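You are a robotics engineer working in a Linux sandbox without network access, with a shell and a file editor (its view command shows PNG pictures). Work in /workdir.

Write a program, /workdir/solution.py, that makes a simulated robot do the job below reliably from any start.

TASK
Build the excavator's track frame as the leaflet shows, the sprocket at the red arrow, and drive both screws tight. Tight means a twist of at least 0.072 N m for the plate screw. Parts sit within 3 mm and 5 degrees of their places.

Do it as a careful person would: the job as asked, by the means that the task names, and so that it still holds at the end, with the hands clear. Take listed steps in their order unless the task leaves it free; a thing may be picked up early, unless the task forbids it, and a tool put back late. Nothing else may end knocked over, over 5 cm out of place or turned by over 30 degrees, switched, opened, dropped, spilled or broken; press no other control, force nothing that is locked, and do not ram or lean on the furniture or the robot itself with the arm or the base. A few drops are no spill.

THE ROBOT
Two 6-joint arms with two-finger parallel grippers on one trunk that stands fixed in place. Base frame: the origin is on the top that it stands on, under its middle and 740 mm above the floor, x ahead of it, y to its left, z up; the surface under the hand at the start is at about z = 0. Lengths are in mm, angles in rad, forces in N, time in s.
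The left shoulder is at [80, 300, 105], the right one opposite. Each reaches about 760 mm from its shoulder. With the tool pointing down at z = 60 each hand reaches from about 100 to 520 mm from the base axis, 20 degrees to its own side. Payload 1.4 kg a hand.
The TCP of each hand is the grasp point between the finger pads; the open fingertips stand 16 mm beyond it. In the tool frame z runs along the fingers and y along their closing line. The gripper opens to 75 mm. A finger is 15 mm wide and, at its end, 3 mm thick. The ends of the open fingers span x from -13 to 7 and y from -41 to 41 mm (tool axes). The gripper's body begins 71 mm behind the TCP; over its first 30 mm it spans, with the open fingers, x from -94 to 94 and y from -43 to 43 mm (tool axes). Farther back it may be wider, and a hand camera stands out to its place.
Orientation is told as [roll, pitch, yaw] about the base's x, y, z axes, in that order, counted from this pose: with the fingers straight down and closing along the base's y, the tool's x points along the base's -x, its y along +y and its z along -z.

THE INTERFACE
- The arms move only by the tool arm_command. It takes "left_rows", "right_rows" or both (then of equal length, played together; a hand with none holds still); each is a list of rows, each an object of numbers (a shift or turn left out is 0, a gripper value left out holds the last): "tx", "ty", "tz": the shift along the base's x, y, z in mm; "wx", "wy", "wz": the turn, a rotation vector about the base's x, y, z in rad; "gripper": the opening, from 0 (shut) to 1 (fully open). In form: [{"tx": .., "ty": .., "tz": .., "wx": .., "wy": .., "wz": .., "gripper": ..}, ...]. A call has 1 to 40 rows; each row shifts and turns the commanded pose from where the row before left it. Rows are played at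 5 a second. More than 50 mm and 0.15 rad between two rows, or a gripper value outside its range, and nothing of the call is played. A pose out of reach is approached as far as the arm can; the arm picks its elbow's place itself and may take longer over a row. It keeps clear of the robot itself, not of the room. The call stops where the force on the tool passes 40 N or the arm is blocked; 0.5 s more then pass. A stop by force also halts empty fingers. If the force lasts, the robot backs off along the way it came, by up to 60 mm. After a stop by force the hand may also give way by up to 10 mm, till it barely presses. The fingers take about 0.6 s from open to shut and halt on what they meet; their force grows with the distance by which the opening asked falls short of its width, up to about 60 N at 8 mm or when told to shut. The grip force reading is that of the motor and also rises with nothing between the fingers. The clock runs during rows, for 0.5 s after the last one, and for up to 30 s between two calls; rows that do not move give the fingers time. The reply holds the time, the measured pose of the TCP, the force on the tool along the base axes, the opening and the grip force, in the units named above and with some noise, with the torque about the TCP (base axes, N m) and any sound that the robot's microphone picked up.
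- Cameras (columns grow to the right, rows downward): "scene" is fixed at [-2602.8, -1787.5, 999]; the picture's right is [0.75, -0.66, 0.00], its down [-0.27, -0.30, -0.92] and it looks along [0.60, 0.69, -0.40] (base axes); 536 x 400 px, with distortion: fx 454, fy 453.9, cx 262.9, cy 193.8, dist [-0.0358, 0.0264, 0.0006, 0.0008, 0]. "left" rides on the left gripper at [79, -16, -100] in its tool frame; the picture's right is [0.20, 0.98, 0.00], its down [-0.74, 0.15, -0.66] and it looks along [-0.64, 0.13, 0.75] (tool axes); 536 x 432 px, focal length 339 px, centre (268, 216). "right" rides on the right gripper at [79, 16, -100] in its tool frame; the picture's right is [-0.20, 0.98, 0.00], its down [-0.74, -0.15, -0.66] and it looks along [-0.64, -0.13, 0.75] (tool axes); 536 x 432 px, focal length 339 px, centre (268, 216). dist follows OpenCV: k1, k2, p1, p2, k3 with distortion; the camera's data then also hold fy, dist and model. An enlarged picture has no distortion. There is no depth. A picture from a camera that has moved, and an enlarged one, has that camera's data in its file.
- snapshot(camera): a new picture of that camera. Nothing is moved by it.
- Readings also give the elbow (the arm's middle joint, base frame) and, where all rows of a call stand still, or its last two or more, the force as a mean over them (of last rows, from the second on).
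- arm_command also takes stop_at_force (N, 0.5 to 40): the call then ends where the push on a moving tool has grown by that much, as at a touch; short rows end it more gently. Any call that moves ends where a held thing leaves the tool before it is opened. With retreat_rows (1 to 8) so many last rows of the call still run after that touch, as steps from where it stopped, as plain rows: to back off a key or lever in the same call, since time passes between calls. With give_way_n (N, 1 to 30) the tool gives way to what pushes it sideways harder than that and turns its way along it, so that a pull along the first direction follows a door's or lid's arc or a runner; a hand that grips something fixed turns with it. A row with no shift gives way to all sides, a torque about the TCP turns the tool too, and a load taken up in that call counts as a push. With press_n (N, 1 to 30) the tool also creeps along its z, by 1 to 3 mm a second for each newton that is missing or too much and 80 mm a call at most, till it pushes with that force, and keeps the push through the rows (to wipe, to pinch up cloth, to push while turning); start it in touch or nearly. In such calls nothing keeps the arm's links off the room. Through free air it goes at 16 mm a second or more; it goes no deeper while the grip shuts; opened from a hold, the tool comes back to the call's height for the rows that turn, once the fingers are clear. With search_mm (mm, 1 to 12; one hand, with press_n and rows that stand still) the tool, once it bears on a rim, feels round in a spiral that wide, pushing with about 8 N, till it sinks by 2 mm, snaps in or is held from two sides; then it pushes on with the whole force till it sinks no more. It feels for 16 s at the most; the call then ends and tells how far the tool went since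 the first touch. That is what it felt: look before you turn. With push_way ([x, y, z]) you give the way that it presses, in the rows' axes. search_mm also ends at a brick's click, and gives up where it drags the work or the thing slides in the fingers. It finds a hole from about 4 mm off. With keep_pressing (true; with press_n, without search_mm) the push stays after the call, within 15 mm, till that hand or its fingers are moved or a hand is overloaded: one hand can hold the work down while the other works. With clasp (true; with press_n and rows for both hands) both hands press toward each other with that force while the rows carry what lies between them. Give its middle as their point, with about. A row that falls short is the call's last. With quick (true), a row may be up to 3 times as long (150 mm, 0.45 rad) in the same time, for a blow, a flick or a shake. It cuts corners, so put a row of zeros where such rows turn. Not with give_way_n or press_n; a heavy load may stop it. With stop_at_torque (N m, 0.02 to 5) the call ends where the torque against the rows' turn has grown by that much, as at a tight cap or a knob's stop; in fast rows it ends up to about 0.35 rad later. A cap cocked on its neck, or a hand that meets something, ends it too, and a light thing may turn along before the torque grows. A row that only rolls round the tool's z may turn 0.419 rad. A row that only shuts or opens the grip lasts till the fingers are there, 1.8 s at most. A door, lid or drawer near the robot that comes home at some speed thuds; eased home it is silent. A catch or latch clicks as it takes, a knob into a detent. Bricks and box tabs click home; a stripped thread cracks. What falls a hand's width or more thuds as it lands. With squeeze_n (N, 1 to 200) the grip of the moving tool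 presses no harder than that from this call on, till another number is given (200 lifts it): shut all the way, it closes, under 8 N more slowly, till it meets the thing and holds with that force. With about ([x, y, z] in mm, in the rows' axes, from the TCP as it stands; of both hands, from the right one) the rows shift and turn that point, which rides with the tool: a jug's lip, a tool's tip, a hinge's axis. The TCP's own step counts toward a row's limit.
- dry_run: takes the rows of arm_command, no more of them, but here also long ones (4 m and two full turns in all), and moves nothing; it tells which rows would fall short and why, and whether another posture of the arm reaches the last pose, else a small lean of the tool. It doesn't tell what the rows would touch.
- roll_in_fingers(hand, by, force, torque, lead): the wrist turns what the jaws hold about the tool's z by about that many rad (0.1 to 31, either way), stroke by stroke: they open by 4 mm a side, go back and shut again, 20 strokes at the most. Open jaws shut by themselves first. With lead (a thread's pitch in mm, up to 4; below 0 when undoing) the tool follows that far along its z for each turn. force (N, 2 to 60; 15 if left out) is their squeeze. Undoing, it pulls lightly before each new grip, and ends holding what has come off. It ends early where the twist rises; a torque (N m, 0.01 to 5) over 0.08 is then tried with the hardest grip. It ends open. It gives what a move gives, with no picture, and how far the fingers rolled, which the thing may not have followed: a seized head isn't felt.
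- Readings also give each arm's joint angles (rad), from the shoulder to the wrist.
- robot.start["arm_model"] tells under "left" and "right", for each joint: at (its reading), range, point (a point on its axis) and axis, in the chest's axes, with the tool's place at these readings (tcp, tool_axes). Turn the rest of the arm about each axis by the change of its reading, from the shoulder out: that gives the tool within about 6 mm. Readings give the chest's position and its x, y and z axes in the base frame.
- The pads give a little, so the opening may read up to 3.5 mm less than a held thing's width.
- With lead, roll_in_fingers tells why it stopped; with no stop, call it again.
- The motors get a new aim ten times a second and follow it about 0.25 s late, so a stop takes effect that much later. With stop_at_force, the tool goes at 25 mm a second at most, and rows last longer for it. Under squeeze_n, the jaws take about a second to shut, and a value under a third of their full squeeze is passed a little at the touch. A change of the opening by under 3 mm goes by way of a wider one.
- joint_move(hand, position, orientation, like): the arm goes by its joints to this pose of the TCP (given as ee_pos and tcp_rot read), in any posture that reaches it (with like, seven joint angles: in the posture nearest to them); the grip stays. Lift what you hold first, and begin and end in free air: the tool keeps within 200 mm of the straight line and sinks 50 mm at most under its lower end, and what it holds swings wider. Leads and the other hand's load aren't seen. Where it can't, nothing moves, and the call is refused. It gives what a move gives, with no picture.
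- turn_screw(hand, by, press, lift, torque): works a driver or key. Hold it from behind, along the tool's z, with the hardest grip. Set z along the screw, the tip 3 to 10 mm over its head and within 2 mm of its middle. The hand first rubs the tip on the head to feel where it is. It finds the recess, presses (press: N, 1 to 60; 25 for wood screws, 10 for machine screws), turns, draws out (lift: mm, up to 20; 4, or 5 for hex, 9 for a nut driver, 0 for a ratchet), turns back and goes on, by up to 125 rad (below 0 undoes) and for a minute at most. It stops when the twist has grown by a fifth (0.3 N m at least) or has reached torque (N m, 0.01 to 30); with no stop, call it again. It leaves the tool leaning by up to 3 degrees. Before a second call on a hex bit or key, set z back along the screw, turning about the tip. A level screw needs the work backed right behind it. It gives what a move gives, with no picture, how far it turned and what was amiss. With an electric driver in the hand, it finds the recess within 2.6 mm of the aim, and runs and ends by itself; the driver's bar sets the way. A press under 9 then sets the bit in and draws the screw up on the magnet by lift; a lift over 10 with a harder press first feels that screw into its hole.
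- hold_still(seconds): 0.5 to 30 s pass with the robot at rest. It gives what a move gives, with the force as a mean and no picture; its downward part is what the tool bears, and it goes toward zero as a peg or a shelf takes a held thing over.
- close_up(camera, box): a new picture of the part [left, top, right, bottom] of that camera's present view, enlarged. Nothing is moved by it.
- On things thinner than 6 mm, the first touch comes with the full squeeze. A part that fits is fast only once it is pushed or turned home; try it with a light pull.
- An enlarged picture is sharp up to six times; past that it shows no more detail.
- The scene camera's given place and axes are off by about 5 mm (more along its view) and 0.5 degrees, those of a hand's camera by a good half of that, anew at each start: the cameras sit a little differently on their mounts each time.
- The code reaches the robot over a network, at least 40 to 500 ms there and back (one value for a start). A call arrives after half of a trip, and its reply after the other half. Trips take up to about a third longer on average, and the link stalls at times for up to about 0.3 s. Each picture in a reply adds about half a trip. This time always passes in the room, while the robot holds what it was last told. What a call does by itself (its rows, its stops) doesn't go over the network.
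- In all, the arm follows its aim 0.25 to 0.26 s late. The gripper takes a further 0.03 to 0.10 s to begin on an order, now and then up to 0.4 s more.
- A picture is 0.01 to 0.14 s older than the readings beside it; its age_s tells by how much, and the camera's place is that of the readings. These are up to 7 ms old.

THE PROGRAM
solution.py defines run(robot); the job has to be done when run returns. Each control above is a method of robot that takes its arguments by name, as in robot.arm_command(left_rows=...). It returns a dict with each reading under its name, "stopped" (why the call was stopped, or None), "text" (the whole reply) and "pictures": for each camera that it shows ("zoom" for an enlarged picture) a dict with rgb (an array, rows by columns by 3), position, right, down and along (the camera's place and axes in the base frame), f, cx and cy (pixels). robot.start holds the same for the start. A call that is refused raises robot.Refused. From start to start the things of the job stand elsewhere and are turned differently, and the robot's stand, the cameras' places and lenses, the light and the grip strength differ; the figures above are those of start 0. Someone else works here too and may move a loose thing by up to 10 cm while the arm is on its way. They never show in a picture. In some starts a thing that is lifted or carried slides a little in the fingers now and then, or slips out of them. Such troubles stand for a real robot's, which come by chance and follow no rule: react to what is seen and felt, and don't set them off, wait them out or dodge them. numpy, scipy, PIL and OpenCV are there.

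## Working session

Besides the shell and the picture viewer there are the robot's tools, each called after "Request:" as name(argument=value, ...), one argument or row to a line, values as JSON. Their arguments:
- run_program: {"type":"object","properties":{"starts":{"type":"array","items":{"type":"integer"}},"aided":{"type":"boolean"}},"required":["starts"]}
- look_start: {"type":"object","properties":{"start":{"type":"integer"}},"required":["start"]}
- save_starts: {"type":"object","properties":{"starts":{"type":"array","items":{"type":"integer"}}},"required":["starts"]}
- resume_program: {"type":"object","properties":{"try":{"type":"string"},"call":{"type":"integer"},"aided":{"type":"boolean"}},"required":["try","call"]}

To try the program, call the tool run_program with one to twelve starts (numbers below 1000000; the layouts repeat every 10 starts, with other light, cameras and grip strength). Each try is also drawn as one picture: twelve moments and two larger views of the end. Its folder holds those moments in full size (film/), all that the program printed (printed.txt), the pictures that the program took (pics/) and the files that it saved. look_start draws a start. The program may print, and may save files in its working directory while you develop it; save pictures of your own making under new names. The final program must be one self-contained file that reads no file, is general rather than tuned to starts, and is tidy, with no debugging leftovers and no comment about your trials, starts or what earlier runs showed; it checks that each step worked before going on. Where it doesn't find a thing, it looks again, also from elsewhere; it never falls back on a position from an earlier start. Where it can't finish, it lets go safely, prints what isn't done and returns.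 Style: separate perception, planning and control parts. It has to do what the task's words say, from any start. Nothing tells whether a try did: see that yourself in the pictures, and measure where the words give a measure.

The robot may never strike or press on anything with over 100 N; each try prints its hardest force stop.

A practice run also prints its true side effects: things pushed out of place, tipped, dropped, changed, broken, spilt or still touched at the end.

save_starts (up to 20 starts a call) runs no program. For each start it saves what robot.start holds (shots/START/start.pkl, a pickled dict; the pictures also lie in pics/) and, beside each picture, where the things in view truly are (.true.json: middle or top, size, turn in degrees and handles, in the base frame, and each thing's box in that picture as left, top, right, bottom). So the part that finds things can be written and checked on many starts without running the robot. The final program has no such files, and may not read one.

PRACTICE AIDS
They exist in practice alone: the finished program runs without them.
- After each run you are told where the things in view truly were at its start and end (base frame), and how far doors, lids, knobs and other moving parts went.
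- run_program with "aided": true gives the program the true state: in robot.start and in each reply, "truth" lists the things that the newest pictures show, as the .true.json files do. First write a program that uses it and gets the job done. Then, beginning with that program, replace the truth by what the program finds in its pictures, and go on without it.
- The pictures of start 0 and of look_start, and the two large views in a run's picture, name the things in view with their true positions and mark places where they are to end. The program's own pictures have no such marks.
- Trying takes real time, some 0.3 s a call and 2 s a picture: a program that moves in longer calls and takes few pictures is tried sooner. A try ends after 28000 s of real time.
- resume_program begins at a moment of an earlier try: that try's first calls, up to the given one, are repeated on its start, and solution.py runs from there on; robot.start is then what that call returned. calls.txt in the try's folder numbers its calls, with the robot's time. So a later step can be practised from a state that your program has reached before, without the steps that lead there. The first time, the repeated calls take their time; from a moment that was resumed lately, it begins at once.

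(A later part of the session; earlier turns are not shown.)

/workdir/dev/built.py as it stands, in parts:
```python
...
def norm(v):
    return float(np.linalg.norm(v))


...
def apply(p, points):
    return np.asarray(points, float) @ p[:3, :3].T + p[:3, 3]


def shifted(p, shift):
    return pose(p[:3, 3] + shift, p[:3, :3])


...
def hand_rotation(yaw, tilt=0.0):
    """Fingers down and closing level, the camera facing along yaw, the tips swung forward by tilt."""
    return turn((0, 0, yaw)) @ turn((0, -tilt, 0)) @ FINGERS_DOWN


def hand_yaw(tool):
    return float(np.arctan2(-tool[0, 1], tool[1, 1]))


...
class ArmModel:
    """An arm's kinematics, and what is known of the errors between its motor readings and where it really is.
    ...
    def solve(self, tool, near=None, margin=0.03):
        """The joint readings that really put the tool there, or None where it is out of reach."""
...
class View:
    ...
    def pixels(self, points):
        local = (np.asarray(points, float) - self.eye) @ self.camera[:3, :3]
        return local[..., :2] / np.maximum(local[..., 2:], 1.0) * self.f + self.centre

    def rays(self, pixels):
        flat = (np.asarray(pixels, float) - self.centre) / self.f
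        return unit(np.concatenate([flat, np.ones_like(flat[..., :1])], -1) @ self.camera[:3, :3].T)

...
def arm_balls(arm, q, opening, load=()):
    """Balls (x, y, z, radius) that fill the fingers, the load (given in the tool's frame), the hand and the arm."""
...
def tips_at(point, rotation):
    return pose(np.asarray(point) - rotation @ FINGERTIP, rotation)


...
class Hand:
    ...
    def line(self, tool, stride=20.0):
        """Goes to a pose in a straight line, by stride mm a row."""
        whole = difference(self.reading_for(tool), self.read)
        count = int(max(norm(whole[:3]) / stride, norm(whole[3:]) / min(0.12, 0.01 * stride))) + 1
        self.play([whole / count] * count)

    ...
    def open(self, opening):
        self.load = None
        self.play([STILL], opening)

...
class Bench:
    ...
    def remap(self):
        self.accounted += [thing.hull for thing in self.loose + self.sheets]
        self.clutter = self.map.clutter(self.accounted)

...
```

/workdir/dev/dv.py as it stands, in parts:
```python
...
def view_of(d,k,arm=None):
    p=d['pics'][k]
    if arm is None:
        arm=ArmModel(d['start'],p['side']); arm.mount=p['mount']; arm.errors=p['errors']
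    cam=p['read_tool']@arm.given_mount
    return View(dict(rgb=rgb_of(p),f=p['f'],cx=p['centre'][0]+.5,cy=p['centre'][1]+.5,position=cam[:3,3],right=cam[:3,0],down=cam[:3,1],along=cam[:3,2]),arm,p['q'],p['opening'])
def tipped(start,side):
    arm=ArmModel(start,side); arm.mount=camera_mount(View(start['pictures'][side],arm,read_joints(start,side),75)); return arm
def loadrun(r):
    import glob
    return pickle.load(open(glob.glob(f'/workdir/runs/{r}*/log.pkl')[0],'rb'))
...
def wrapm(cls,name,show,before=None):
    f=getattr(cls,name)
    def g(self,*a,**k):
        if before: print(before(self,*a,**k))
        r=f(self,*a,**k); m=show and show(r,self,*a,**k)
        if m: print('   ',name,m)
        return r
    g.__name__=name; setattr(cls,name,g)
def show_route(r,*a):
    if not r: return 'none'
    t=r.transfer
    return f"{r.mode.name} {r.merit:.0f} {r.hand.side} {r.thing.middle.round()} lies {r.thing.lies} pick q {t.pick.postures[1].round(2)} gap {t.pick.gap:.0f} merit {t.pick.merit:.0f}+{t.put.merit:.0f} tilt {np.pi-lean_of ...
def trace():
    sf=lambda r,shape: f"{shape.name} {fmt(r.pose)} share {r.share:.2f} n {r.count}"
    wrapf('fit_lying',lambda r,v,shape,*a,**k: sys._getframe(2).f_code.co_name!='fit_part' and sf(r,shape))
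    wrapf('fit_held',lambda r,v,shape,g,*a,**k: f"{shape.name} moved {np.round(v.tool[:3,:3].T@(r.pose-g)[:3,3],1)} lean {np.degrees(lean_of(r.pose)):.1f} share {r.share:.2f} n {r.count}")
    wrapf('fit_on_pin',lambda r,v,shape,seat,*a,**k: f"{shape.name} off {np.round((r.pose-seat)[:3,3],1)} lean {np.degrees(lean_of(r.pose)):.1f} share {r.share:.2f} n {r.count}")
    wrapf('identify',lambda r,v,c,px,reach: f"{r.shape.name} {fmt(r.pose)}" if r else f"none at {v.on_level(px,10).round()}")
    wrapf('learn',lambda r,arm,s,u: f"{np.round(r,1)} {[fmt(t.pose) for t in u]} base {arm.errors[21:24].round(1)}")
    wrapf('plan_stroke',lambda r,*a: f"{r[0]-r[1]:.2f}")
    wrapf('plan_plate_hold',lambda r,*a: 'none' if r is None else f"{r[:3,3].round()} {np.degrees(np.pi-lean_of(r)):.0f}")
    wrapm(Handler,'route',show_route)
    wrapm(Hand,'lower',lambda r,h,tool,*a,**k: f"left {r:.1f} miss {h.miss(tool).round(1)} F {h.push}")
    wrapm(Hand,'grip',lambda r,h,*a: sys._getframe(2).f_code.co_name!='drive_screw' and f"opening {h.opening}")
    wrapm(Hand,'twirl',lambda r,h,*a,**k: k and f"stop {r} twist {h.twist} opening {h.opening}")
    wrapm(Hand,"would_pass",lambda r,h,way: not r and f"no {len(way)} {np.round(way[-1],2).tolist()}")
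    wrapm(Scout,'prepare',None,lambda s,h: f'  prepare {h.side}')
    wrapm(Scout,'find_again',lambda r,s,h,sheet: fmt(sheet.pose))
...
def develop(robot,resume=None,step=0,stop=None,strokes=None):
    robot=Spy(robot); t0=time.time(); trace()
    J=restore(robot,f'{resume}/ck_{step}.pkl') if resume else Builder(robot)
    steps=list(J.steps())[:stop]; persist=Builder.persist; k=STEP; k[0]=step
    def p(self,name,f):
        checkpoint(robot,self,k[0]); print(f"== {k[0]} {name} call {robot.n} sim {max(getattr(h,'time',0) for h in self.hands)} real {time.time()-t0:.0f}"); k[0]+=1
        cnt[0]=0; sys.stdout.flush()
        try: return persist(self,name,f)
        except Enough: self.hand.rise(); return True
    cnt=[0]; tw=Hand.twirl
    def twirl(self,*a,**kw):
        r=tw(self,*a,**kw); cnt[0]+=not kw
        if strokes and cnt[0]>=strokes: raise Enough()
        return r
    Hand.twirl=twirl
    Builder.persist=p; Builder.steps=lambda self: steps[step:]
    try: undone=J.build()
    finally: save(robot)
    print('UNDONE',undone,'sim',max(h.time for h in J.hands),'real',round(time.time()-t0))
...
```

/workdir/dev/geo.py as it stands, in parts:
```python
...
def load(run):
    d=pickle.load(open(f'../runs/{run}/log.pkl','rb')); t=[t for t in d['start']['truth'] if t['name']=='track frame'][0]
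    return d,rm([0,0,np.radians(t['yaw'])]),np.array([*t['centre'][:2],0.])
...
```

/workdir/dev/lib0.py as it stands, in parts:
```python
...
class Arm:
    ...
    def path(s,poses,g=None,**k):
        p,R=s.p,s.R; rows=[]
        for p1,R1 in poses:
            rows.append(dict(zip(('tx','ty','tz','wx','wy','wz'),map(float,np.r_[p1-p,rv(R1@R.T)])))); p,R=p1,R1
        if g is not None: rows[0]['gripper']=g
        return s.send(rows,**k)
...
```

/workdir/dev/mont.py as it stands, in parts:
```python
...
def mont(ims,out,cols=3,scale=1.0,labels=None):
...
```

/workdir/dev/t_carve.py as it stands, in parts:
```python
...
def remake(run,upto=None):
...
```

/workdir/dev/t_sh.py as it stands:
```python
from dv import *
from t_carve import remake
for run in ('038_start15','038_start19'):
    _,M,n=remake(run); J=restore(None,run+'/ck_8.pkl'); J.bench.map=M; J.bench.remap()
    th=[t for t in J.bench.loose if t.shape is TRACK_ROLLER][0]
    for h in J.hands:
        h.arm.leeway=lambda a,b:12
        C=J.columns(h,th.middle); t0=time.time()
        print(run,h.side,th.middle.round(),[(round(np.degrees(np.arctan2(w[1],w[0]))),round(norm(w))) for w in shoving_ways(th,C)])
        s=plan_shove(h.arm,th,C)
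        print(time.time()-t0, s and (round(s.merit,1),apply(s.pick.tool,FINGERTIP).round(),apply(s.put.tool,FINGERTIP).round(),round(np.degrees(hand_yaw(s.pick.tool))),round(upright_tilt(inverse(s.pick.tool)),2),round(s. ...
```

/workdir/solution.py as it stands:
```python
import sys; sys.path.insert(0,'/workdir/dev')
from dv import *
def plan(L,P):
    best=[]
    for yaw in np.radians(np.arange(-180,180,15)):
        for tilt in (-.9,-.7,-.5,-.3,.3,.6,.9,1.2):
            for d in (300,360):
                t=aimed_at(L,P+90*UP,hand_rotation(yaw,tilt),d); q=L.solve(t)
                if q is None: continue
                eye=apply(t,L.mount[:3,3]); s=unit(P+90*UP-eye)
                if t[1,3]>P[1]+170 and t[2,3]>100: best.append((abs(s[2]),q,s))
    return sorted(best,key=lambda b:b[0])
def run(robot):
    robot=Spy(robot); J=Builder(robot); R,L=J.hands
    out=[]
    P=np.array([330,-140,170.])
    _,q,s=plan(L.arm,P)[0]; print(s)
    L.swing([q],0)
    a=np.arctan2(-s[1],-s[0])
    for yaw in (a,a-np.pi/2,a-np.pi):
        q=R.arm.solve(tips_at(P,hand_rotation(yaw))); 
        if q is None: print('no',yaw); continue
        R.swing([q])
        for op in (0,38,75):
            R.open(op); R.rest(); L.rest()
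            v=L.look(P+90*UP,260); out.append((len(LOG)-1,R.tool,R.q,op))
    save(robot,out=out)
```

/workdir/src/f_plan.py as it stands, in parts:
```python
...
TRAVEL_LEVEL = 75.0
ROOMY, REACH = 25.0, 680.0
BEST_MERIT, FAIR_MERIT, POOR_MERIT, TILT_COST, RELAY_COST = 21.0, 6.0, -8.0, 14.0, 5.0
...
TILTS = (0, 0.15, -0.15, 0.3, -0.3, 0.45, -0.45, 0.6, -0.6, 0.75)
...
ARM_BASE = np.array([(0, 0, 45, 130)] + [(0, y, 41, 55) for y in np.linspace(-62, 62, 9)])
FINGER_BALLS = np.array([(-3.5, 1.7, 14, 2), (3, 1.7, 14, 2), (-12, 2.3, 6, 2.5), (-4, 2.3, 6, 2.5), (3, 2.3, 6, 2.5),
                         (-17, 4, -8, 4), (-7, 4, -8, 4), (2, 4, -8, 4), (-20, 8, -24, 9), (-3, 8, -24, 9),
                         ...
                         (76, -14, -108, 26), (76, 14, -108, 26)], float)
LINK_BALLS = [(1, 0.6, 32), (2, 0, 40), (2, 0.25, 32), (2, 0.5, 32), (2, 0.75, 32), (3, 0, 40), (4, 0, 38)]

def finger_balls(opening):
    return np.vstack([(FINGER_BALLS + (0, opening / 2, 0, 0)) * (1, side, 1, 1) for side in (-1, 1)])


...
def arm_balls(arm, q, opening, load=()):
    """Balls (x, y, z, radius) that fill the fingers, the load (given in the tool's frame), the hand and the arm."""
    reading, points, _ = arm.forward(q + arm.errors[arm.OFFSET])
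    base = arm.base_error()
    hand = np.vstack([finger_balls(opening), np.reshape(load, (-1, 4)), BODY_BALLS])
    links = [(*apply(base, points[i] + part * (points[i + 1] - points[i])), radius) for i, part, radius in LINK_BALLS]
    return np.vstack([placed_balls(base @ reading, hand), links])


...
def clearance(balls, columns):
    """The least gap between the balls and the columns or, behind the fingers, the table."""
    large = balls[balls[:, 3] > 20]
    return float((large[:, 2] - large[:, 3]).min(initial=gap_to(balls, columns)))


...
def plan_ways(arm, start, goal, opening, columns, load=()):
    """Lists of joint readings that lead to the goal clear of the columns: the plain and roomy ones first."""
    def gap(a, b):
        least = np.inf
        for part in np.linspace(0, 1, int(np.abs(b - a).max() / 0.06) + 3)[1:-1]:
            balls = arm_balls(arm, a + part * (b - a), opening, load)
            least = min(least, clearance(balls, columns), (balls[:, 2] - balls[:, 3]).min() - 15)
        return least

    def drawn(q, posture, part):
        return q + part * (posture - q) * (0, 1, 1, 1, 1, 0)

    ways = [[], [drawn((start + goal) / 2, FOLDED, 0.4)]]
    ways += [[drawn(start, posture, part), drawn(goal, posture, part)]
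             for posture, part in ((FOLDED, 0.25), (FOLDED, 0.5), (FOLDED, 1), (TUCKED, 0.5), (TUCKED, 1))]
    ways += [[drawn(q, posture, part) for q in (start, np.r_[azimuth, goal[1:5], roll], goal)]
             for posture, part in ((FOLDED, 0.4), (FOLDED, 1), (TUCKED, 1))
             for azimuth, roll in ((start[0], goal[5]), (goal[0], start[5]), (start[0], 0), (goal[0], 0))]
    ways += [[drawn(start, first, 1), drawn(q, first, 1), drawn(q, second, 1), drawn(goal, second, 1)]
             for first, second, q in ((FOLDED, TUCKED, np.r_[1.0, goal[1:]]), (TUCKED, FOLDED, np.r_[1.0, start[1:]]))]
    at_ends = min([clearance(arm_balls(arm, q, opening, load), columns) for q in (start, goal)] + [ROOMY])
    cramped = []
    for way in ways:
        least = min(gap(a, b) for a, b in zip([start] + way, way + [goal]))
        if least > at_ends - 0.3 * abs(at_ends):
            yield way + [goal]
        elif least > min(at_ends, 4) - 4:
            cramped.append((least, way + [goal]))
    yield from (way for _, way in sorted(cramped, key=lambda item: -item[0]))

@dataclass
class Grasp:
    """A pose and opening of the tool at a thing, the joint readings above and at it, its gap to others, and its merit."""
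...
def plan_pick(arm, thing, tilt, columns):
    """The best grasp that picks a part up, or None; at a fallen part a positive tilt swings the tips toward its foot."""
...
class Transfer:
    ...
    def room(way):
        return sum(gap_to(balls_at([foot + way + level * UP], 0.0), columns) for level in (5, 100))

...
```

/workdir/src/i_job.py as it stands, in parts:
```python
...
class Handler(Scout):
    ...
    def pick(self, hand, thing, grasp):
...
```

Request:
run_program(
  starts=[0],
  aided=true,
)

```text
start 0: the program ran to its end; ended at 5 s after 1 calls; force stops 0; side effects: none; picture: runs/043_start0/film.png
truly, at the start (base frame, mm): track frame middle [248.0, -177.0, 18.0], turned -95.0 degrees; idler wheel middle [312.0, -535.0, 10.0], turned -172.0 degrees; side plate middle [435.0, -186.0, 16.0], turned -93.0 degrees; plate screw middle [510.0, -309.0, 8.0], turned 112.0 degrees; plate screw middle [495.0, -361.0, 8.0], turned 136.0 degrees; screw block middle [430.0, -395.0, 10.0], turned -90.0 degrees; plate rest middle [435.0, -186.0, 7.0], turned -93.0 degrees; track frame leaflet middle [638.0, -263.0, 133.0], turned -92.0 degrees; electric cross screwdriver middle [470.0, -529.0, 159.0], turned -93.0 degrees; tool block middle [468.0, -571.0, 35.0], turned -93.0 degrees; box of track bolts middle [700.0, 283.0, 29.0], turned -89.0 degrees; cross screwdriver middle [466.0, -612.0, 101.0], turned -93.0 degrees; box of shims middle [708.0, 147.0, 25.0], turned -88.0 degrees
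truly, at the end (base frame, mm): track frame middle [248.0, -177.0, 18.0], turned -95.0 degrees; idler wheel middle [312.0, -535.0, 10.0], turned -172.0 degrees; side plate middle [435.0, -186.0, 16.0], turned -93.0 degrees; plate screw middle [510.0, -309.0, 8.0], turned 112.0 degrees; plate screw middle [495.0, -361.0, 8.0], turned 136.0 degrees; screw block middle [430.0, -395.0, 10.0], turned -90.0 degrees; plate rest middle [435.0, -186.0, 7.0], turned -93.0 degrees; track frame leaflet middle [638.0, -263.0, 133.0], turned -92.0 degrees; electric cross screwdriver middle [470.0, -529.0, 159.0], turned -93.0 degrees; tool block middle [468.0, -571.0, 35.0], turned -93.0 degrees; cross screwdriver middle [466.0, -612.0, 101.0], turned -93.0 degrees
[ 0.57 -0.82  0.05]
no 2.179761358118961
no 0.6089650313240647
no -0.9618312954708319
```

```bash
cd /workdir; sed -i 's/P=np.array(\[330,-140,170.\])/P=np.array([330,-140,85.])/; s/t\[2,3\]>100/t[2,3]>90/' solution.py; cd dev; python - <<'E'
import sys; sys.path.insert(0,'/workdir')
from dv import *
import solution
st=pickle.load(open('/workdir/shots/0/start.pkl','rb')); L=ArmModel(st,'left'); R=ArmModel(st,'right')
P=np.array([330,-140,85.])
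for b in solution.plan(L,P)[:3]: print(b)
for y in np.arange(-2,2.6,.5): print(y,R.solve(tips_at(P,hand_rotation(y))))
E
```

```text
(np.float64(0.047109024786294564), array([ 0.48, -0.64,  2.37,  0.34,  0.81, -0.38]), array([ 0.34, -0.94,  0.05]))
(np.float64(0.047109024786294564), array([ 1.05, -0.84,  2.47,  0.29,  1.58,  0.  ]), array([ 0.57, -0.82,  0.05]))
(np.float64(0.04710902478629458), array([ 0.25, -0.19,  2.01,  0.74,  0.44, -0.96]), array([ 0.09, -1.  ,  0.05]))
-2.0 None
-1.5 [0.4  0.09 1.81 1.22 1.57 1.9 ]
-1.0 [0.4  0.17 1.72 1.23 1.57 1.4 ]
-0.5 [0.42 0.25 1.63 1.25 1.57 0.92]
0.0 [0.47 0.3  1.56 1.27 1.57 0.47]
0.5 [0.53 0.32 1.53 1.28 1.57 0.03]
1.0 [ 0.59  0.31  1.55  1.27  1.57 -0.41]
1.5 [ 0.64  0.26  1.61  1.26  1.57 -0.86]
2.0 [ 0.67  0.18  1.7   1.24  1.57 -1.33]
2.5 [ 0.67  0.1   1.8   1.22  1.57 -1.83]
```

Request:
run_program(
  starts=[0],
  aided=true,
)

```text
start 0: the program ran to its end; ended at 52 s after 40 calls; force stops 0; side effects: none; picture: runs/044_start0/film.png
truly, at the start (base frame, mm): track frame middle [248.0, -177.0, 18.0], turned -95.0 degrees; idler wheel middle [312.0, -535.0, 10.0], turned -172.0 degrees; side plate middle [435.0, -186.0, 16.0], turned -93.0 degrees; plate screw middle [510.0, -309.0, 8.0], turned 112.0 degrees; plate screw middle [495.0, -361.0, 8.0], turned 136.0 degrees; screw block middle [430.0, -395.0, 10.0], turned -90.0 degrees; plate rest middle [435.0, -186.0, 7.0], turned -93.0 degrees; track frame leaflet middle [638.0, -263.0, 133.0], turned -92.0 degrees; electric cross screwdriver middle [470.0, -529.0, 159.0], turned -93.0 degrees; tool block middle [468.0, -571.0, 35.0], turned -93.0 degrees; box of track bolts middle [700.0, 283.0, 29.0], turned -89.0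 degrees; cross screwdriver middle [466.0, -612.0, 101.0], turned -93.0 degrees; box of shims middle [708.0, 147.0, 25.0], turned -88.0 degrees
truly, at the end (base frame, mm): track frame middle [248.0, -177.0, 18.0], turned -95.0 degrees; axle bush middle [339.0, -205.0, 12.0], turned -176.0 degrees; axle bush middle [353.0, -136.0, 12.0], turned -30.0 degrees; idler wheel middle [312.0, -535.0, 10.0], turned -172.0 degrees; track roller middle [177.0, -330.0, 12.0], turned -150.0 degrees; side plate middle [435.0, -186.0, 16.0], turned -93.0 degrees; plate screw middle [510.0, -309.0, 8.0], turned 112.0 degrees; plate screw middle [495.0, -361.0, 8.0], turned 136.0 degrees; plate rest middle [435.0, -186.0, 7.0], turned -93.0 degrees; screw block middle [430.0, -395.0, 10.0], turned -90.0 degrees; track frame leaflet middle [638.0, -263.0, 133.0], turned -92.0 degrees; way bar (green end pushed in: it drives in; red: o middle [465.0, -529.0, 108.0], slid to 5.0 (shut -5.0, open 5.0); electric cross screwdriver shaft middle [470.0, -529.0, 55.0], turned to -0.0 degrees (shut 0.0, open 360.0); electric cross screwdriver middle [470.0, -529.0, 159.0], turned -93.0 degrees
truly, parts that move: way bar (green end pushed in: it drives in; red: o slides from -5 (shut) to 5 (open) mm: 5 at the start, 5 to 5 on the way, 5 at the end; electric cross screwdriver shaft turns from 0 (shut) to 360 (open) degrees: -0 at the start, -0 to -0 on the way, -0 at the end
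[ 0.57 -0.82  0.05]
[0][1][2][3][4][5][6][7][8]
```

```bash
cd /workdir/dev; cat > t_b2.py <<'E'
from dv import *; from mont import mont
d=loadrun('044_start0'); R=tipped(d['start'],'right'); ims=[]
for k,tool,q,op in d['out']:
    v=view_of(d,k); im=v.rgb.copy()
    B=arm_balls(R,q,op); 
    # align by hand: draw in the tool's frame
    for b in B[:-5]:
        u=v.pixels(b[:3]); z=(b[:3]-v.eye)@v.camera[:3,2]
        cv2.circle(im,tuple(u.round().astype(int)),int(b[3]*v.f/z),(255,0,255),1)
    ims.append(im)
mont(ims,'/tmp/a.png',3,1.0,[str(o[3]) for o in d['out']])
E
python t_b2.py
```

```text
(no output)
```

View /tmp/a.png

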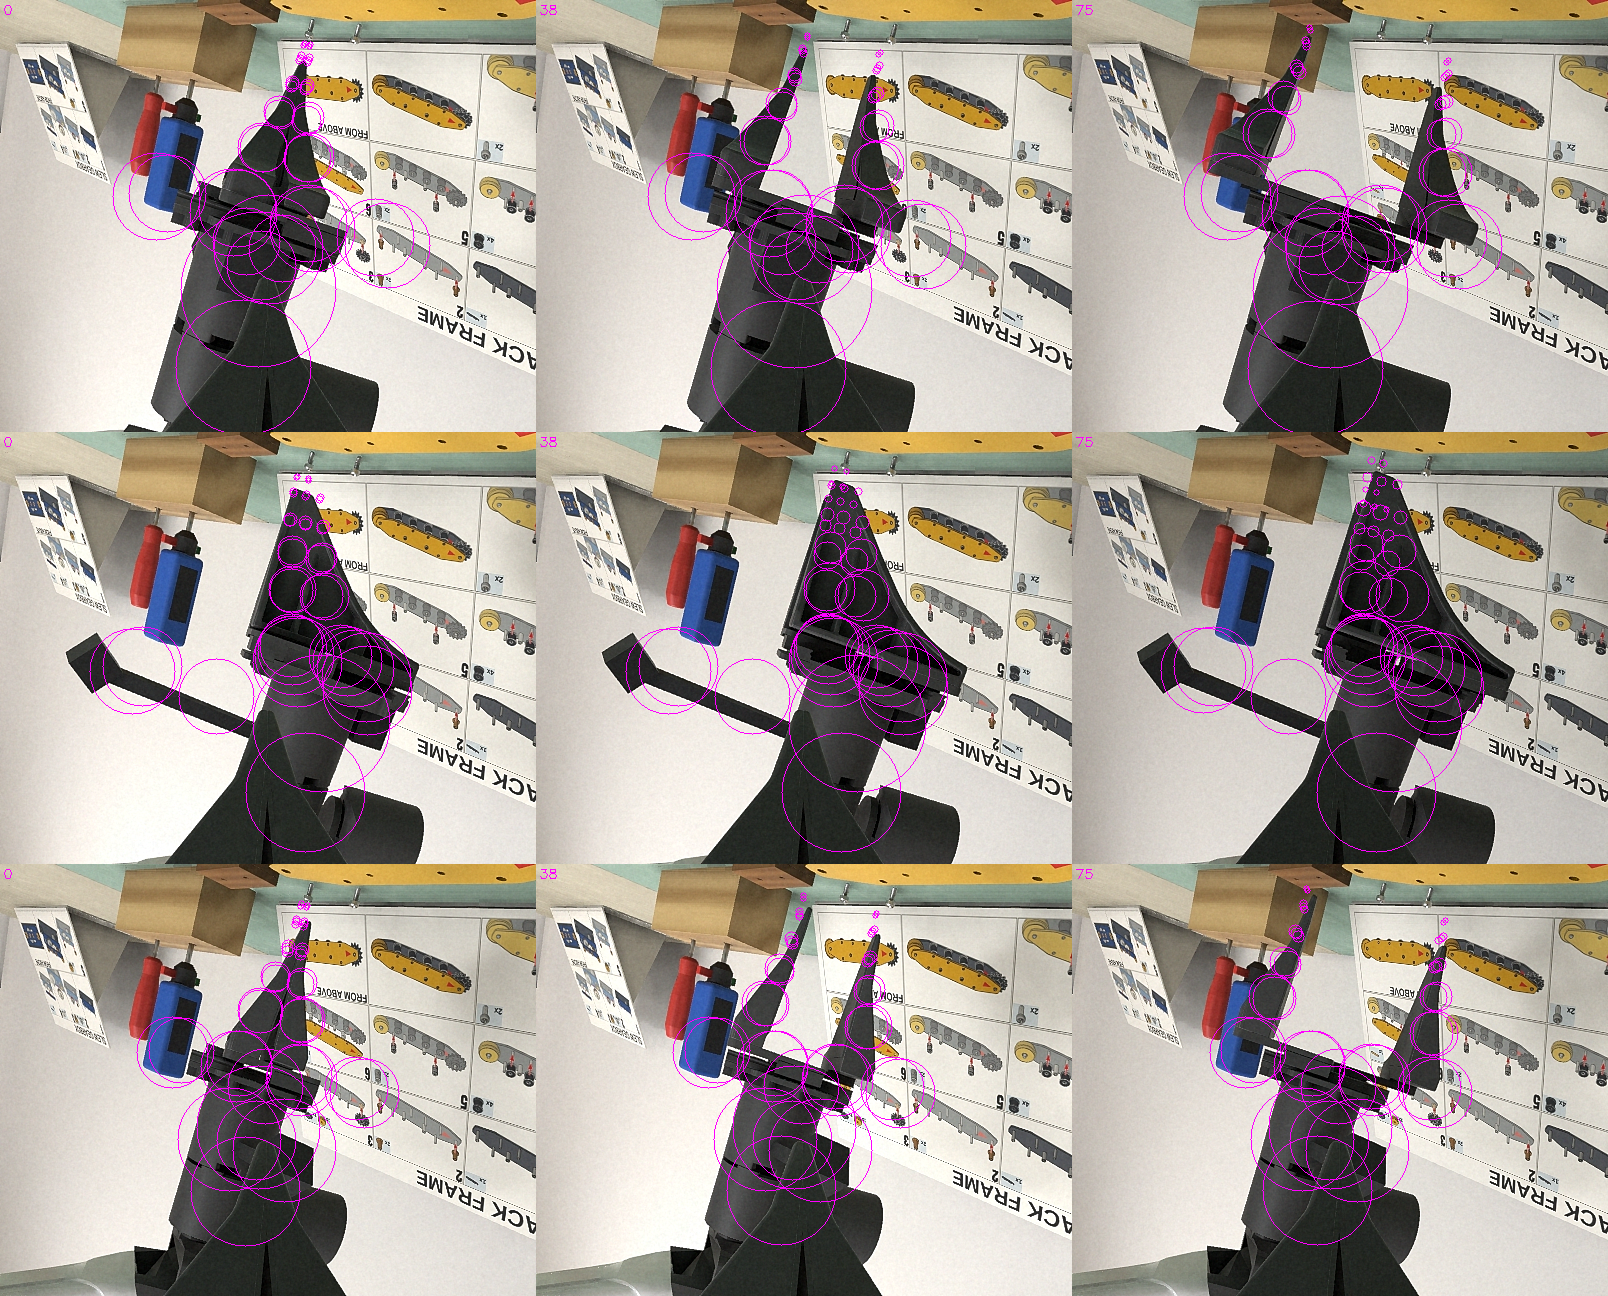

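```bash
cd /workdir/dev; cat > t_b3.py <<'E'
from dv import *; from mont import mont
d=loadrun('044_start0'); ims=[]
def grid(k,tool,plane,tip_px,tip_pt):
    v=view_of(d,k); K=2; im=cv2.resize(np.clip(255*(v.rgb/255.)**0.55,0,255).astype(np.uint8),None,fx=K,fy=K,interpolation=cv2.INTER_CUBIC)
    p=apply(tool,tip_pt); tool=shifted(tool,v.eye+v.rays(np.array(tip_px,float))*norm(p-v.eye)-p)
    P=lambda a,z: tuple((v.pixels(apply(tool,plane(a,z)))*K).round().astype(int))
    for a in range(-120,121,20):
        cv2.line(im,P(a,20),P(a,-220),(255,0,255) if a else (0,255,0),1); cv2.putText(im,str(a),P(a,24),0,.4,(255,0,0),1)
    for z in range(20,-221,-20):
        cv2.line(im,P(-120,z),P(120,z),(255,0,255) if z else (0,255,0),1); cv2.putText(im,str(z),P(122,z),0,.4,(255,0,0),1)
    print(tool[:3,:3].T@(v.eye-tool[:3,3]))
    return im
o=d['out']
ims=[grid(o[3][0],o[3][1],lambda a,z:(a,0,z),(301,56),(0,0,16)),grid(o[6][0],o[6][1],lambda a,z:(-43,a,z),(306,56),(0,0,16))]
cv2.imwrite('/tmp/a.png',np.hstack(ims)[...,::-1])
E
python t_b3.py
```

```text
[  3.18 363.28 -46.13]
[364.04  -8.39 -45.02]
```

View /tmp/a.png

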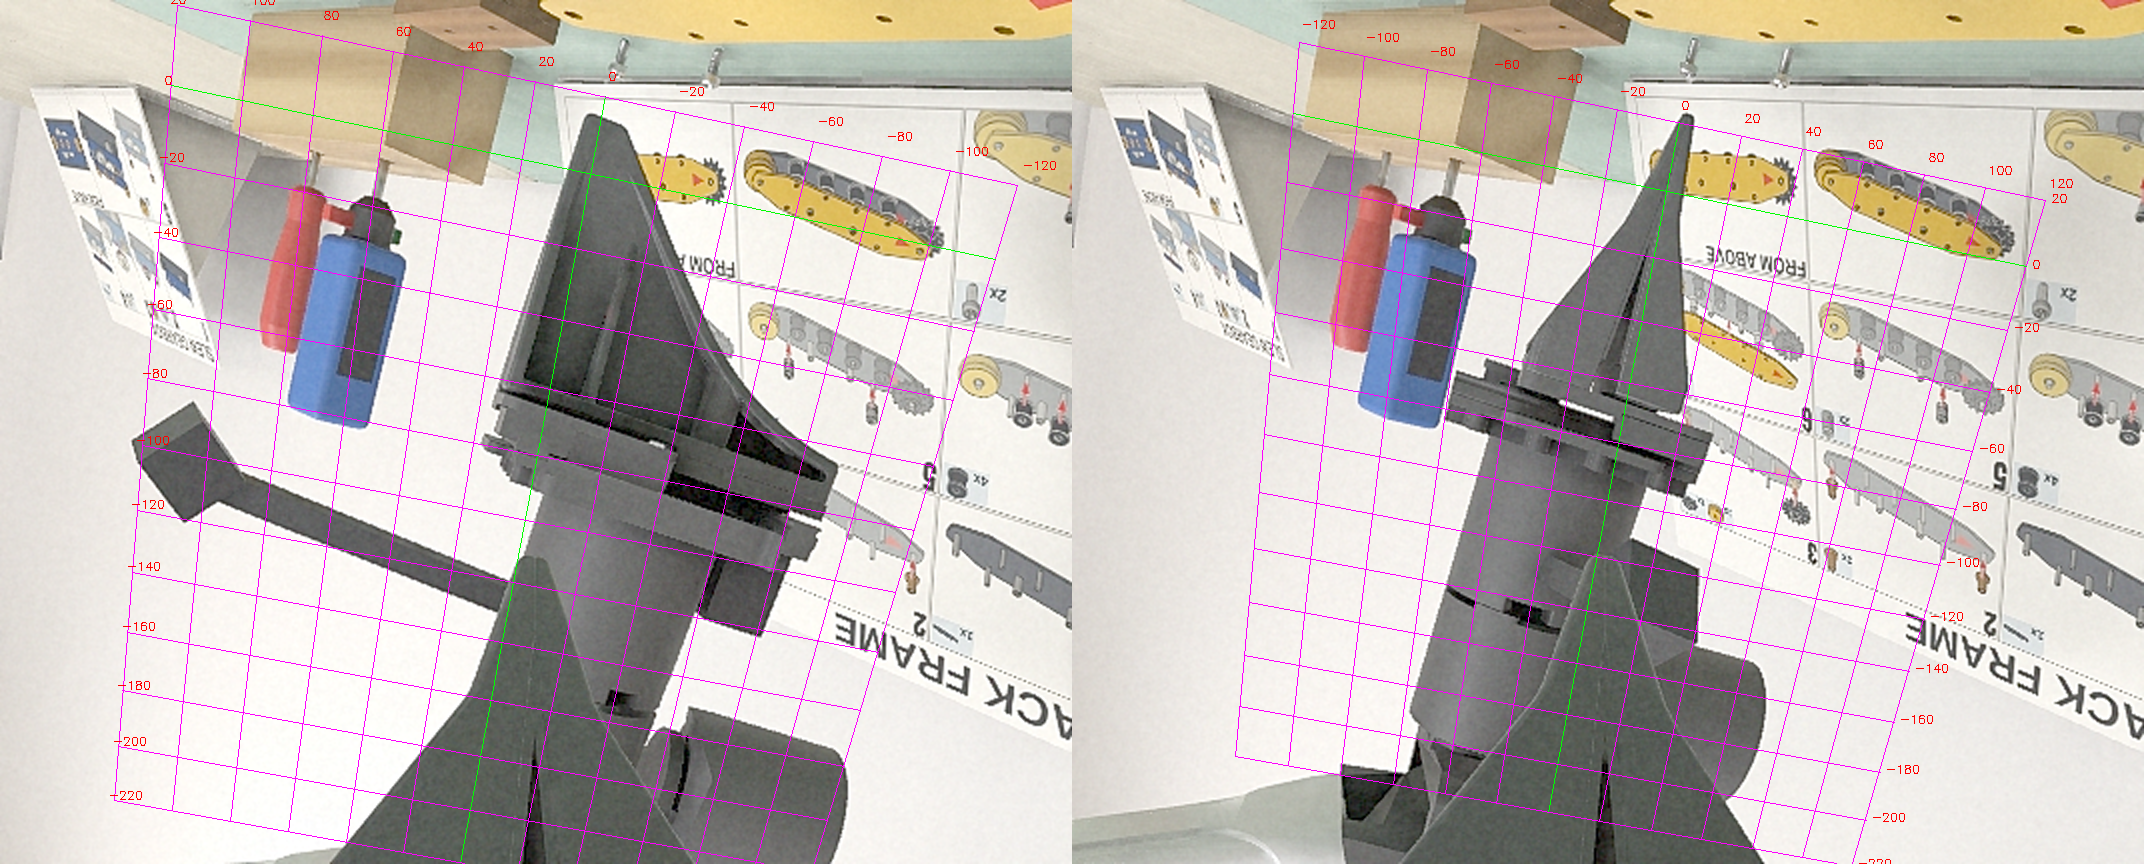

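```bash
cd /workdir; python - <<'E'
def sub(f,a,b,n=1):
    s=open('src/'+f).read(); assert s.count(a)>=1,(f,a); assert n==0 or s.count(a)==n,(f,a,s.count(a)); open('src/'+f,'w').write(s.replace(a,b))
s=open('src/f_plan.py').read()
a=s.index('FINGER_BALLS = '); b=s.index('LINK_BALLS = ')
s=s[:a]+'''FINGER_BALLS = np.array([(-3.5, 1.7, 14, 2), (3, 1.7, 14, 2), (-13, 2.3, 6, 2.5), (-4, 2.3, 6, 2.5), (3, 2.3, 6, 2.5),
                         (-20, 4, -8, 4), (-8, 4, -8, 4), (2, 4, -8, 4), (-24, 8, -24, 9), (-3, 8, -24, 9),
                         (-32, 12, -42, 13), (-7, 12, -42, 13)] + [(x, 12, -62, 14) for x in (-7, -29, -50, -71)])
BODY_BALLS = np.array([(x, y, -81, 16) for x in (-6, -28, -50, -72) for y in (-30, 0, 30)]
                      + [(-68, 0, -100, 20), (-43, 0, -110, 33), (-43, 0, -140, 33), (-43, 0, -170, 36),
                         (10, 5, -125, 14), (35, 9, -121, 14), (60, 13, -117, 14), (85, 16, -110, 20)], float)
'''+s[b:]
open('src/f_plan.py','w').write(s)
sub('f_plan.py','''    hand = np.vstack([finger_balls(opening), np.reshape(load, (-1, 4)), BODY_BALLS])
''','''    body = BODY_BALLS * (1, np.sign(arm.given_mount[1, 3]), 1, 1)
    hand = np.vstack([finger_balls(opening), np.reshape(load, (-1, 4)), body])
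''')
sub('f_plan.py','balls[balls[:, 3] > 20]','balls[balls[:, 3] > 12]')
sub('f_plan.py','ROOMY, REACH = 25.0, 680.0','ROOMY, REACH = 35.0, 680.0')
s=open('src/f_plan.py').read()
a=s.index('    def gap(a, b):'); b=s.index('    def drawn')
s=s[:a]+'''    def room(q):
        """The fingers' place and the arm's gap to other things."""
        balls = arm_balls(arm, q, opening, load)
        return *balls[0, :3], min(clearance(balls, columns), (balls[:, 2] - balls[:, 3]).min() - 15)

'''+s[b:]
a=s.index('    at_ends = min('); b=s.index('@dataclass\nclass Grasp')
s=s[:a]+'''    ends, cramped = np.array([room(start), room(goal)]), []
    for way in (way + [goal] for way in ways):
        rooms = np.array([room(q) for a, b in zip([start] + way, way)
                          for q in np.linspace(a, b, int(np.abs(b - a).max() / 0.06) + 3)[1:-1]])
        from_ends = np.linalg.norm(rooms[:, None, :3] - ends[:, :3], axis=2)
        wanted = (ends[:, 3] - 0.3 * np.abs(ends[:, 3]) + 0.15 * from_ends).min(1, initial=ROOMY)
        if (spare := (rooms[:, 3] - wanted).min()) > 0:
            yield way
        elif rooms[:, 3].min() > ends[:, 3].min(initial=6) - 4:
            cramped.append((spare, way))
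    yield from (way for _, way in sorted(cramped, key=lambda item: -item[0]))


'''+s[b:]
open('src/f_plan.py','w').write(s)
E
cd dev; python build.py; cat >> t_sh.py <<'E'
        for tilt in TILTS:
            g=plan_pick(h.arm,th,tilt,C)
            if g: print('   pick',tilt,round(np.degrees(hand_yaw(g.tool))),round(g.gap),round(g.merit))
E
python t_sh.py
```

```text
038_start15 right [ 110. -393.   11.] [(-120, 35), (60, 60), (45, 60), (-90, 35), (-135, 60), (-105, 35), (-90, 60), (-120, 60), (-105, 60)]
5.326761722564697 (np.float64(-4.2), array([ 120., -376.,    4.]), array([  87., -433.,    4.]), 58, -0.0, 0, -2)
   pick 0.3 -17 2 3
038_start15 left [ 110. -393.   11.] [(-90, 35), (-165, 35), (-105, 35), (-120, 35), (-150, 35), (-135, 35), (-90, 60), (-165, 60), (-105, 60), (-150, 60), (-120, 60), (-135, 60)]
7.207726240158081 None
038_start19 right [ 58. 175.  12.] [(-120, 35), (-15, 60), (-75, 35), (-105, 35), (-90, 35), (-150, 60), (-30, 60), (-105, 60), (-120, 60), (-45, 60), (-135, 60), (-90, 60), (-60, 60), (-75, 60)]
8.370509624481201 (np.float64(0.7), array([ 80., 187.,   4.]), array([ 23., 154.,   4.]), -30, -0.6, 3, 18)
   pick -0.15 -150 -1 -7
   pick 0.45 105 2 1
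   pick -0.45 -30 -2 -11
   pick 0.6 105 5 4
   pick -0.6 -30 -1 -12
   pick 0.75 105 7 6
038_start19 left [ 58. 175.  12.] [(-15, 60), (-75, 35), (-105, 35), (-90, 35), (-165, 60), (-30, 60), (-150, 60), (-105, 60), (-120, 60), (-45, 60), (-135, 60), (-90, 60), (-60, 60), (-75, 60)]
7.6683189868927 (np.float64(17.3), array([ 84., 182.,   4.]), array([ 20., 165.,   4.]), -46, -0.0, 13, 18)
   pick 0 -61 10 18
   pick 0.15 -61 4 8
   pick -0.15 -76 15 19
   pick 0.3 -61 -2 -8
   pick -0.3 -76 17 17
   pick -0.45 -76 17 14
   pick -0.6 -61 12 10
```

```bash
cd /workdir; python - <<'E'
s=open('dev/dv.py').read()
s=s.replace("""    steps=list(J.steps())[:stop]""","""    if not hasattr(J.bench.map,'airy'):
        from t_carve import remake
        J.bench.map=remake(resume)[1]; J.bench.remap()
    steps=list(J.steps())[:stop]""")
s=s.replace("""    wrapm(Handler,'route',show_route)""","""    wrapm(Handler,'route',show_route)
    wrapm(Handler,'shoving_route',show_route)""")
s=s.replace("""pick q {t.pick.postures[1].round(2)} gap""","""pick q {t.pick.postures[1].round(2)} yaw {np.degrees(hand_yaw(t.pick.tool)):.0f} gap""")
open('dev/dv.py','w').write(s)
E
cat > solution.py <<'E'
import sys; sys.path.insert(0,'/workdir/dev')
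from dv import *
def run(robot):
    develop(robot,resume='038_start15',step=8,stop=16,strokes=2)
E
```

```text
(no output)
```

Request:
resume_program(
  try="038_start15",
  call=976,
  aided=true,
)

```text
start 15: the program ran to its end; ended at 1481 s after 701 calls; force stops 2, the hardest at 48 N; side effects: none; picture: runs/045_start15/film.png
truly, at the start (base frame, mm): track frame middle [35.0, -124.0, 18.0], turned 175.0 degrees; side plate middle [265.0, -63.0, 16.0], turned -93.0 degrees; plate screw middle [348.0, -279.0, 8.0], turned 124.0 degrees; plate screw middle [355.0, -380.0, 8.0], turned 179.0 degrees; track frame leaflet middle [499.0, -153.0, 133.0], turned -96.0 degrees; screw block middle [280.0, -295.0, 10.0], turned -90.0 degrees; box of shims middle [558.0, 247.0, 25.0], turned -88.0 degrees; box of track bolts middle [550.0, 383.0, 29.0], turned -89.0 degrees; electric cross screwdriver middle [207.0, -445.0, 159.0], turned -65.0 degrees; tool block middle [225.0, -482.0, 35.0], turned -65.0 degrees; cross screwdriver middle [243.0, -520.0, 101.0], turned -65.0 degrees
truly, at the end (base frame, mm): track frame middle [35.0, -124.0, 18.0], turned 175.0 degrees; idler wheel middle [-87.0, -111.0, 18.0], turned -106.0 degrees; track roller middle [111.0, -393.0, 12.0], turned -113.0 degrees; side plate middle [265.0, -63.0, 16.0], turned -93.0 degrees; electric cross screwdriver middle [207.0, -445.0, 159.0], turned -65.0 degrees; cross screwdriver middle [243.0, -519.0, 101.0], turned -65.0 degrees; tool block middle [225.0, -482.0, 35.0], turned -65.0 degrees; screw block middle [280.0, -295.0, 10.0], turned -90.0 degrees; box of track bolts middle [550.0, 383.0, 29.0], turned -89.0 degrees
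truly, parts that move: way bar (green end pushed in: it drives in; red: o slides from -5 (shut) to 5 (open) mm: 5 at the start, 5 to 5 on the way, 5 at the end
e ["right hand out of reach, approached as far as the arm can: row 1 (row 1: the arm would meet the robot's body; short by 4.0 mm and 0.017 rad)"]
  ! right 1319.0 None ["right hand out of reach, approached as far as the arm can: row 1 (row 1: the arm would meet the robot's body; short by 3.0 mm and 0.017 rad)"]
  ! right 1319.8 None ["right hand out of reach, approached as far as the arm can: row 1 (row 1: the arm would meet the robot's body; short by 4.0 mm and 0.017 rad)"]
Setback in fitting part 8 (track roller): the right arm is held back
[110]    find_again [  34.  -123.1    0. ] lean 0.0 yaw 174.6
[111]    find_again [263.3 -61.7  13.7] lean 0.5 yaw -93.2
[112][113]    identify track roller [ 111.1 -393.    -0.8] lean 0.1 yaw 0.0
    shoving_route none
    route RELAY -40 right [ 111. -393.   11.] lies False pick q [-1.29  0.12  2.32  1.2   1.42  0.31] yaw -91 gap 1 merit -75+13 tilt 0.45 put q [0.94 0.46 1.83 1.1  1.13 1.16] gap 20 at [139.  10.  24.]
[114]    fit_lying track roller [ 110.9 -392.3   -0.7] lean 0.2 yaw -0.1 share 0.93 n 103
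Setback in fitting part 8 (track roller): the right arm is held back
[115]    find_again [  34.  -123.1    0. ] lean 0.0 yaw 174.6
[116]    find_again [263.3 -61.8  13.9] lean 0.4 yaw -93.3
[117][118]    identify track roller [ 110.5 -392.9   -0.6] lean 0.1 yaw 0.0
[119]    identify none at [ 277. -334.   10.]
    shoving_route none
    route RELAY -48 right [ 110. -393.   11.] lies False pick q [-1.3   0.12  2.32  1.2   1.42  0.31] yaw -92 gap 0 merit -89+13 tilt 0.45 put q [0.94 0.46 1.83 1.1  1.13 1.16] gap 20 at [139.  10.  24.]
[120]    fit_lying track roller [ 110.3 -392.4   -1. ] lean 0.2 yaw -0.0 share 0.96 n 107
  ! right 1469.0 None ["right hand out of reach, approached as far as the arm can: row 1 (row 1: the arm would meet the robot's body; short by 3.0 mm and 0.017 rad)"]
  ! right 1469.8 None ["right hand out of reach, approached as far as the arm can: row 1 (row 1: the arm would meet the robot's body; short by 4.0 mm and 0.017 rad)"]
  ! right 1470.6 None ["right hand out of reach, approached as far as the arm can: row 1 (row 1: the arm would meet the robot's body; short by 4.0 mm and 0.017 rad)"]
Setback in fitting part 8 (track roller): the right arm is held back
UNDONE ['fitting part 8 (track roller)', 'fitting part 9 (carrier roller)', 'fitting part 10 (carrier roller)', 'laying the side plate on', 'setting screw 1', 'setting screw 2', 'driving screw 1', 'driving screw 2'] sim 1481.2 real 1058
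```

```bash
cd /workdir; grep -v "identify none" runs/045_start15/printed.txt | cut -c1-280 | head -90
```

```text
== 8 fitting part 8 (track roller) call 0 sim 867.3 real 2
    shoving_route none
    route none
[46]    identify axle bush [ 294.2 -359.     9.9] lean 100.3 yaw -87.6
[47]    identify axle bush [ 295.9 -358.9    9.9] lean 100.4 yaw -87.5
[71]    identify plate screw [299.9  45.6   2.3] lean 79.3 yaw -163.9
[91]Setback in fitting part 8 (track roller): no track roller is to be seen
[92]    find_again [  34.2 -122.7    0. ] lean 0.0 yaw 174.6
[93]    find_again [263.  -61.6  13.7] lean 0.7 yaw -93.2
[94][95]    identify track roller [ 110.5 -393.3   -0.7] lean 0.1 yaw 0.0
    shoving_route none
    route RELAY -20 right [ 110. -393.   11.] lies False pick q [-1.3   0.12  2.32  1.2   1.42  0.31] yaw -92 gap 0 merit -40+13 tilt 0.45 put q [0.94 0.46 1.83 1.1  1.13 1.16] gap 20 at [139.  10.  24.]
[97]    fit_lying track roller [ 110.3 -392.5   -0.9] lean 0.2 yaw -0.1 share 0.92 n 103
  ! right 1169.6 stopped in row 4 (right hand): the force on the tool passed its limit at 48 N (the readings are from after the stop) (hand on the robot's body); the commanded pose is now the measured one ["stopped in row 4 (right hand): the force on the tool passed its limit at 
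Setback in fitting part 8 (track roller): the right arm stopped: stopped in row 4 (right hand): the force on the tool passed its limit at 48 N (the readings are from after the stop) (hand on the robot's body); the commanded pose is now the measured one
[98]    find_again [  33.7 -123.     0. ] lean 0.0 yaw 174.7
[99]    find_again [262.7 -61.1  13.6] lean 0.7 yaw -93.2
[100][101]    identify track roller [ 111.  -392.9   -0.7] lean 0.1 yaw 0.0
    shoving_route none
    route RELAY -27 right [ 111. -393.   11.] lies False pick q [-1.3   0.12  2.32  1.2   1.42  0.31] yaw -91 gap 1 merit -52+13 tilt 0.45 put q [0.92 0.31 2.05 1.06 1.14 1.09] gap 18 at [115. -37.  24.]
[103]    fit_lying track roller [ 110.2 -392.4   -0.9] lean 0.2 yaw -0.1 share 0.95 n 106
  ! right 1243.0 None ["right hand out of reach, approached as far as the arm can: row 1 (row 1: the arm would meet the robot's body; short by 5.0 mm and 0.017 rad)"]
  ! right 1244.0 None ["right hand out of reach, approached as far as the arm can: row 1 (row 1: the arm would meet the robot's body; short by 4.0 mm and 0.017 rad)"]
  ! right 1244.8 None ["right hand out of reach, approached as far as the arm can: row 1 (row 1: the arm would meet the robot's body; short by 4.0 mm and 0.017 rad)"]
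  ! right 1245.5 None ["right hand out of reach, approached as far as the arm can: row 1 (row 1: the arm would meet the robot's body; short by 4.0 mm and 0.017 rad)"]
Setback in fitting part 8 (track roller): the right arm is held back
[104]    find_again [  33.9 -122.8    0. ] lean 0.0 yaw 174.6
[105]    find_again [263.  -61.8  13.8] lean 0.5 yaw -93.2
[106][107]    identify track roller [ 110.5 -393.3   -0.8] lean 0.1 yaw 0.0
    shoving_route none
    route RELAY -34 right [ 110. -393.   11.] lies False pick q [-1.3   0.12  2.32  1.2   1.42  0.31] yaw -92 gap 0 merit -64+13 tilt 0.45 put q [0.94 0.46 1.83 1.1  1.13 1.16] gap 20 at [139.  10.  24.]
[109]    fit_lying track roller [ 110.9 -392.3   -0.9] lean 0.3 yaw -0.1 share 0.92 n 102
  ! right 1318.2 None ["right hand out of reach, approached as far as the arm can: row 1 (row 1: the arm would meet the robot's body; short by 4.0 mm and 0.017 rad)"]
  ! right 1319.0 None ["right hand out of reach, approached as far as the arm can: row 1 (row 1: the arm would meet the robot's body; short by 3.0 mm and 0.017 rad)"]
  ! right 1319.8 None ["right hand out of reach, approached as far as the arm can: row 1 (row 1: the arm would meet the robot's body; short by 4.0 mm and 0.017 rad)"]
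Setback in fitting part 8 (track roller): the right arm is held back
[110]    find_again [  34.  -123.1    0. ] lean 0.0 yaw 174.6
[111]    find_again [263.3 -61.7  13.7] lean 0.5 yaw -93.2
[112][113]    identify track roller [ 111.1 -393.    -0.8] lean 0.1 yaw 0.0
    shoving_route none
    route RELAY -40 right [ 111. -393.   11.] lies False pick q [-1.29  0.12  2.32  1.2   1.42  0.31] yaw -91 gap 1 merit -75+13 tilt 0.45 put q [0.94 0.46 1.83 1.1  1.13 1.16] gap 20 at [139.  10.  24.]
[114]    fit_lying track roller [ 110.9 -392.3   -0.7] lean 0.2 yaw -0.1 share 0.93 n 103
Setback in fitting part 8 (track roller): the right arm is held back
[115]    find_again [  34.  -123.1    0. ] lean 0.0 yaw 174.6
[116]    find_again [263.3 -61.8  13.9] lean 0.4 yaw -93.3
[117][118]    identify track roller [ 110.5 -392.9   -0.6] lean 0.1 yaw 0.0
    shoving_route none
    route RELAY -48 right [ 110. -393.   11.] lies False pick q [-1.3   0.12  2.32  1.2   1.42  0.31] yaw -92 gap 0 merit -89+13 tilt 0.45 put q [0.94 0.46 1.83 1.1  1.13 1.16] gap 20 at [139.  10.  24.]
[120]    fit_lying track roller [ 110.3 -392.4   -1. ] lean 0.2 yaw -0.0 share 0.96 n 107
  ! right 1469.0 None ["right hand out of reach, approached as far as the arm can: row 1 (row 1: the arm would meet the robot's body; short by 3.0 mm and 0.017 rad)"]
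  ! right 1469.8 None ["right hand out of reach, approached as far as the arm can: row 1 (row 1: the arm would meet the robot's body; short by 4.0 mm and 0.017 rad)"]
  ! right 1470.6 None ["right hand out of reach, approached as far as the arm can: row 1 (row 1: the arm would meet the robot's body; short by 4.0 mm and 0.017 rad)"]
Setback in fitting part 8 (track roller): the right arm is held back
UNDONE ['fitting part 8 (track roller)', 'fitting part 9 (carrier roller)', 'fitting part 10 (carrier roller)', 'laying the side plate on', 'setting screw 1', 'setting screw 2', 'driving screw 1', 'driving screw 2'] sim 1481.2 real 1058
```

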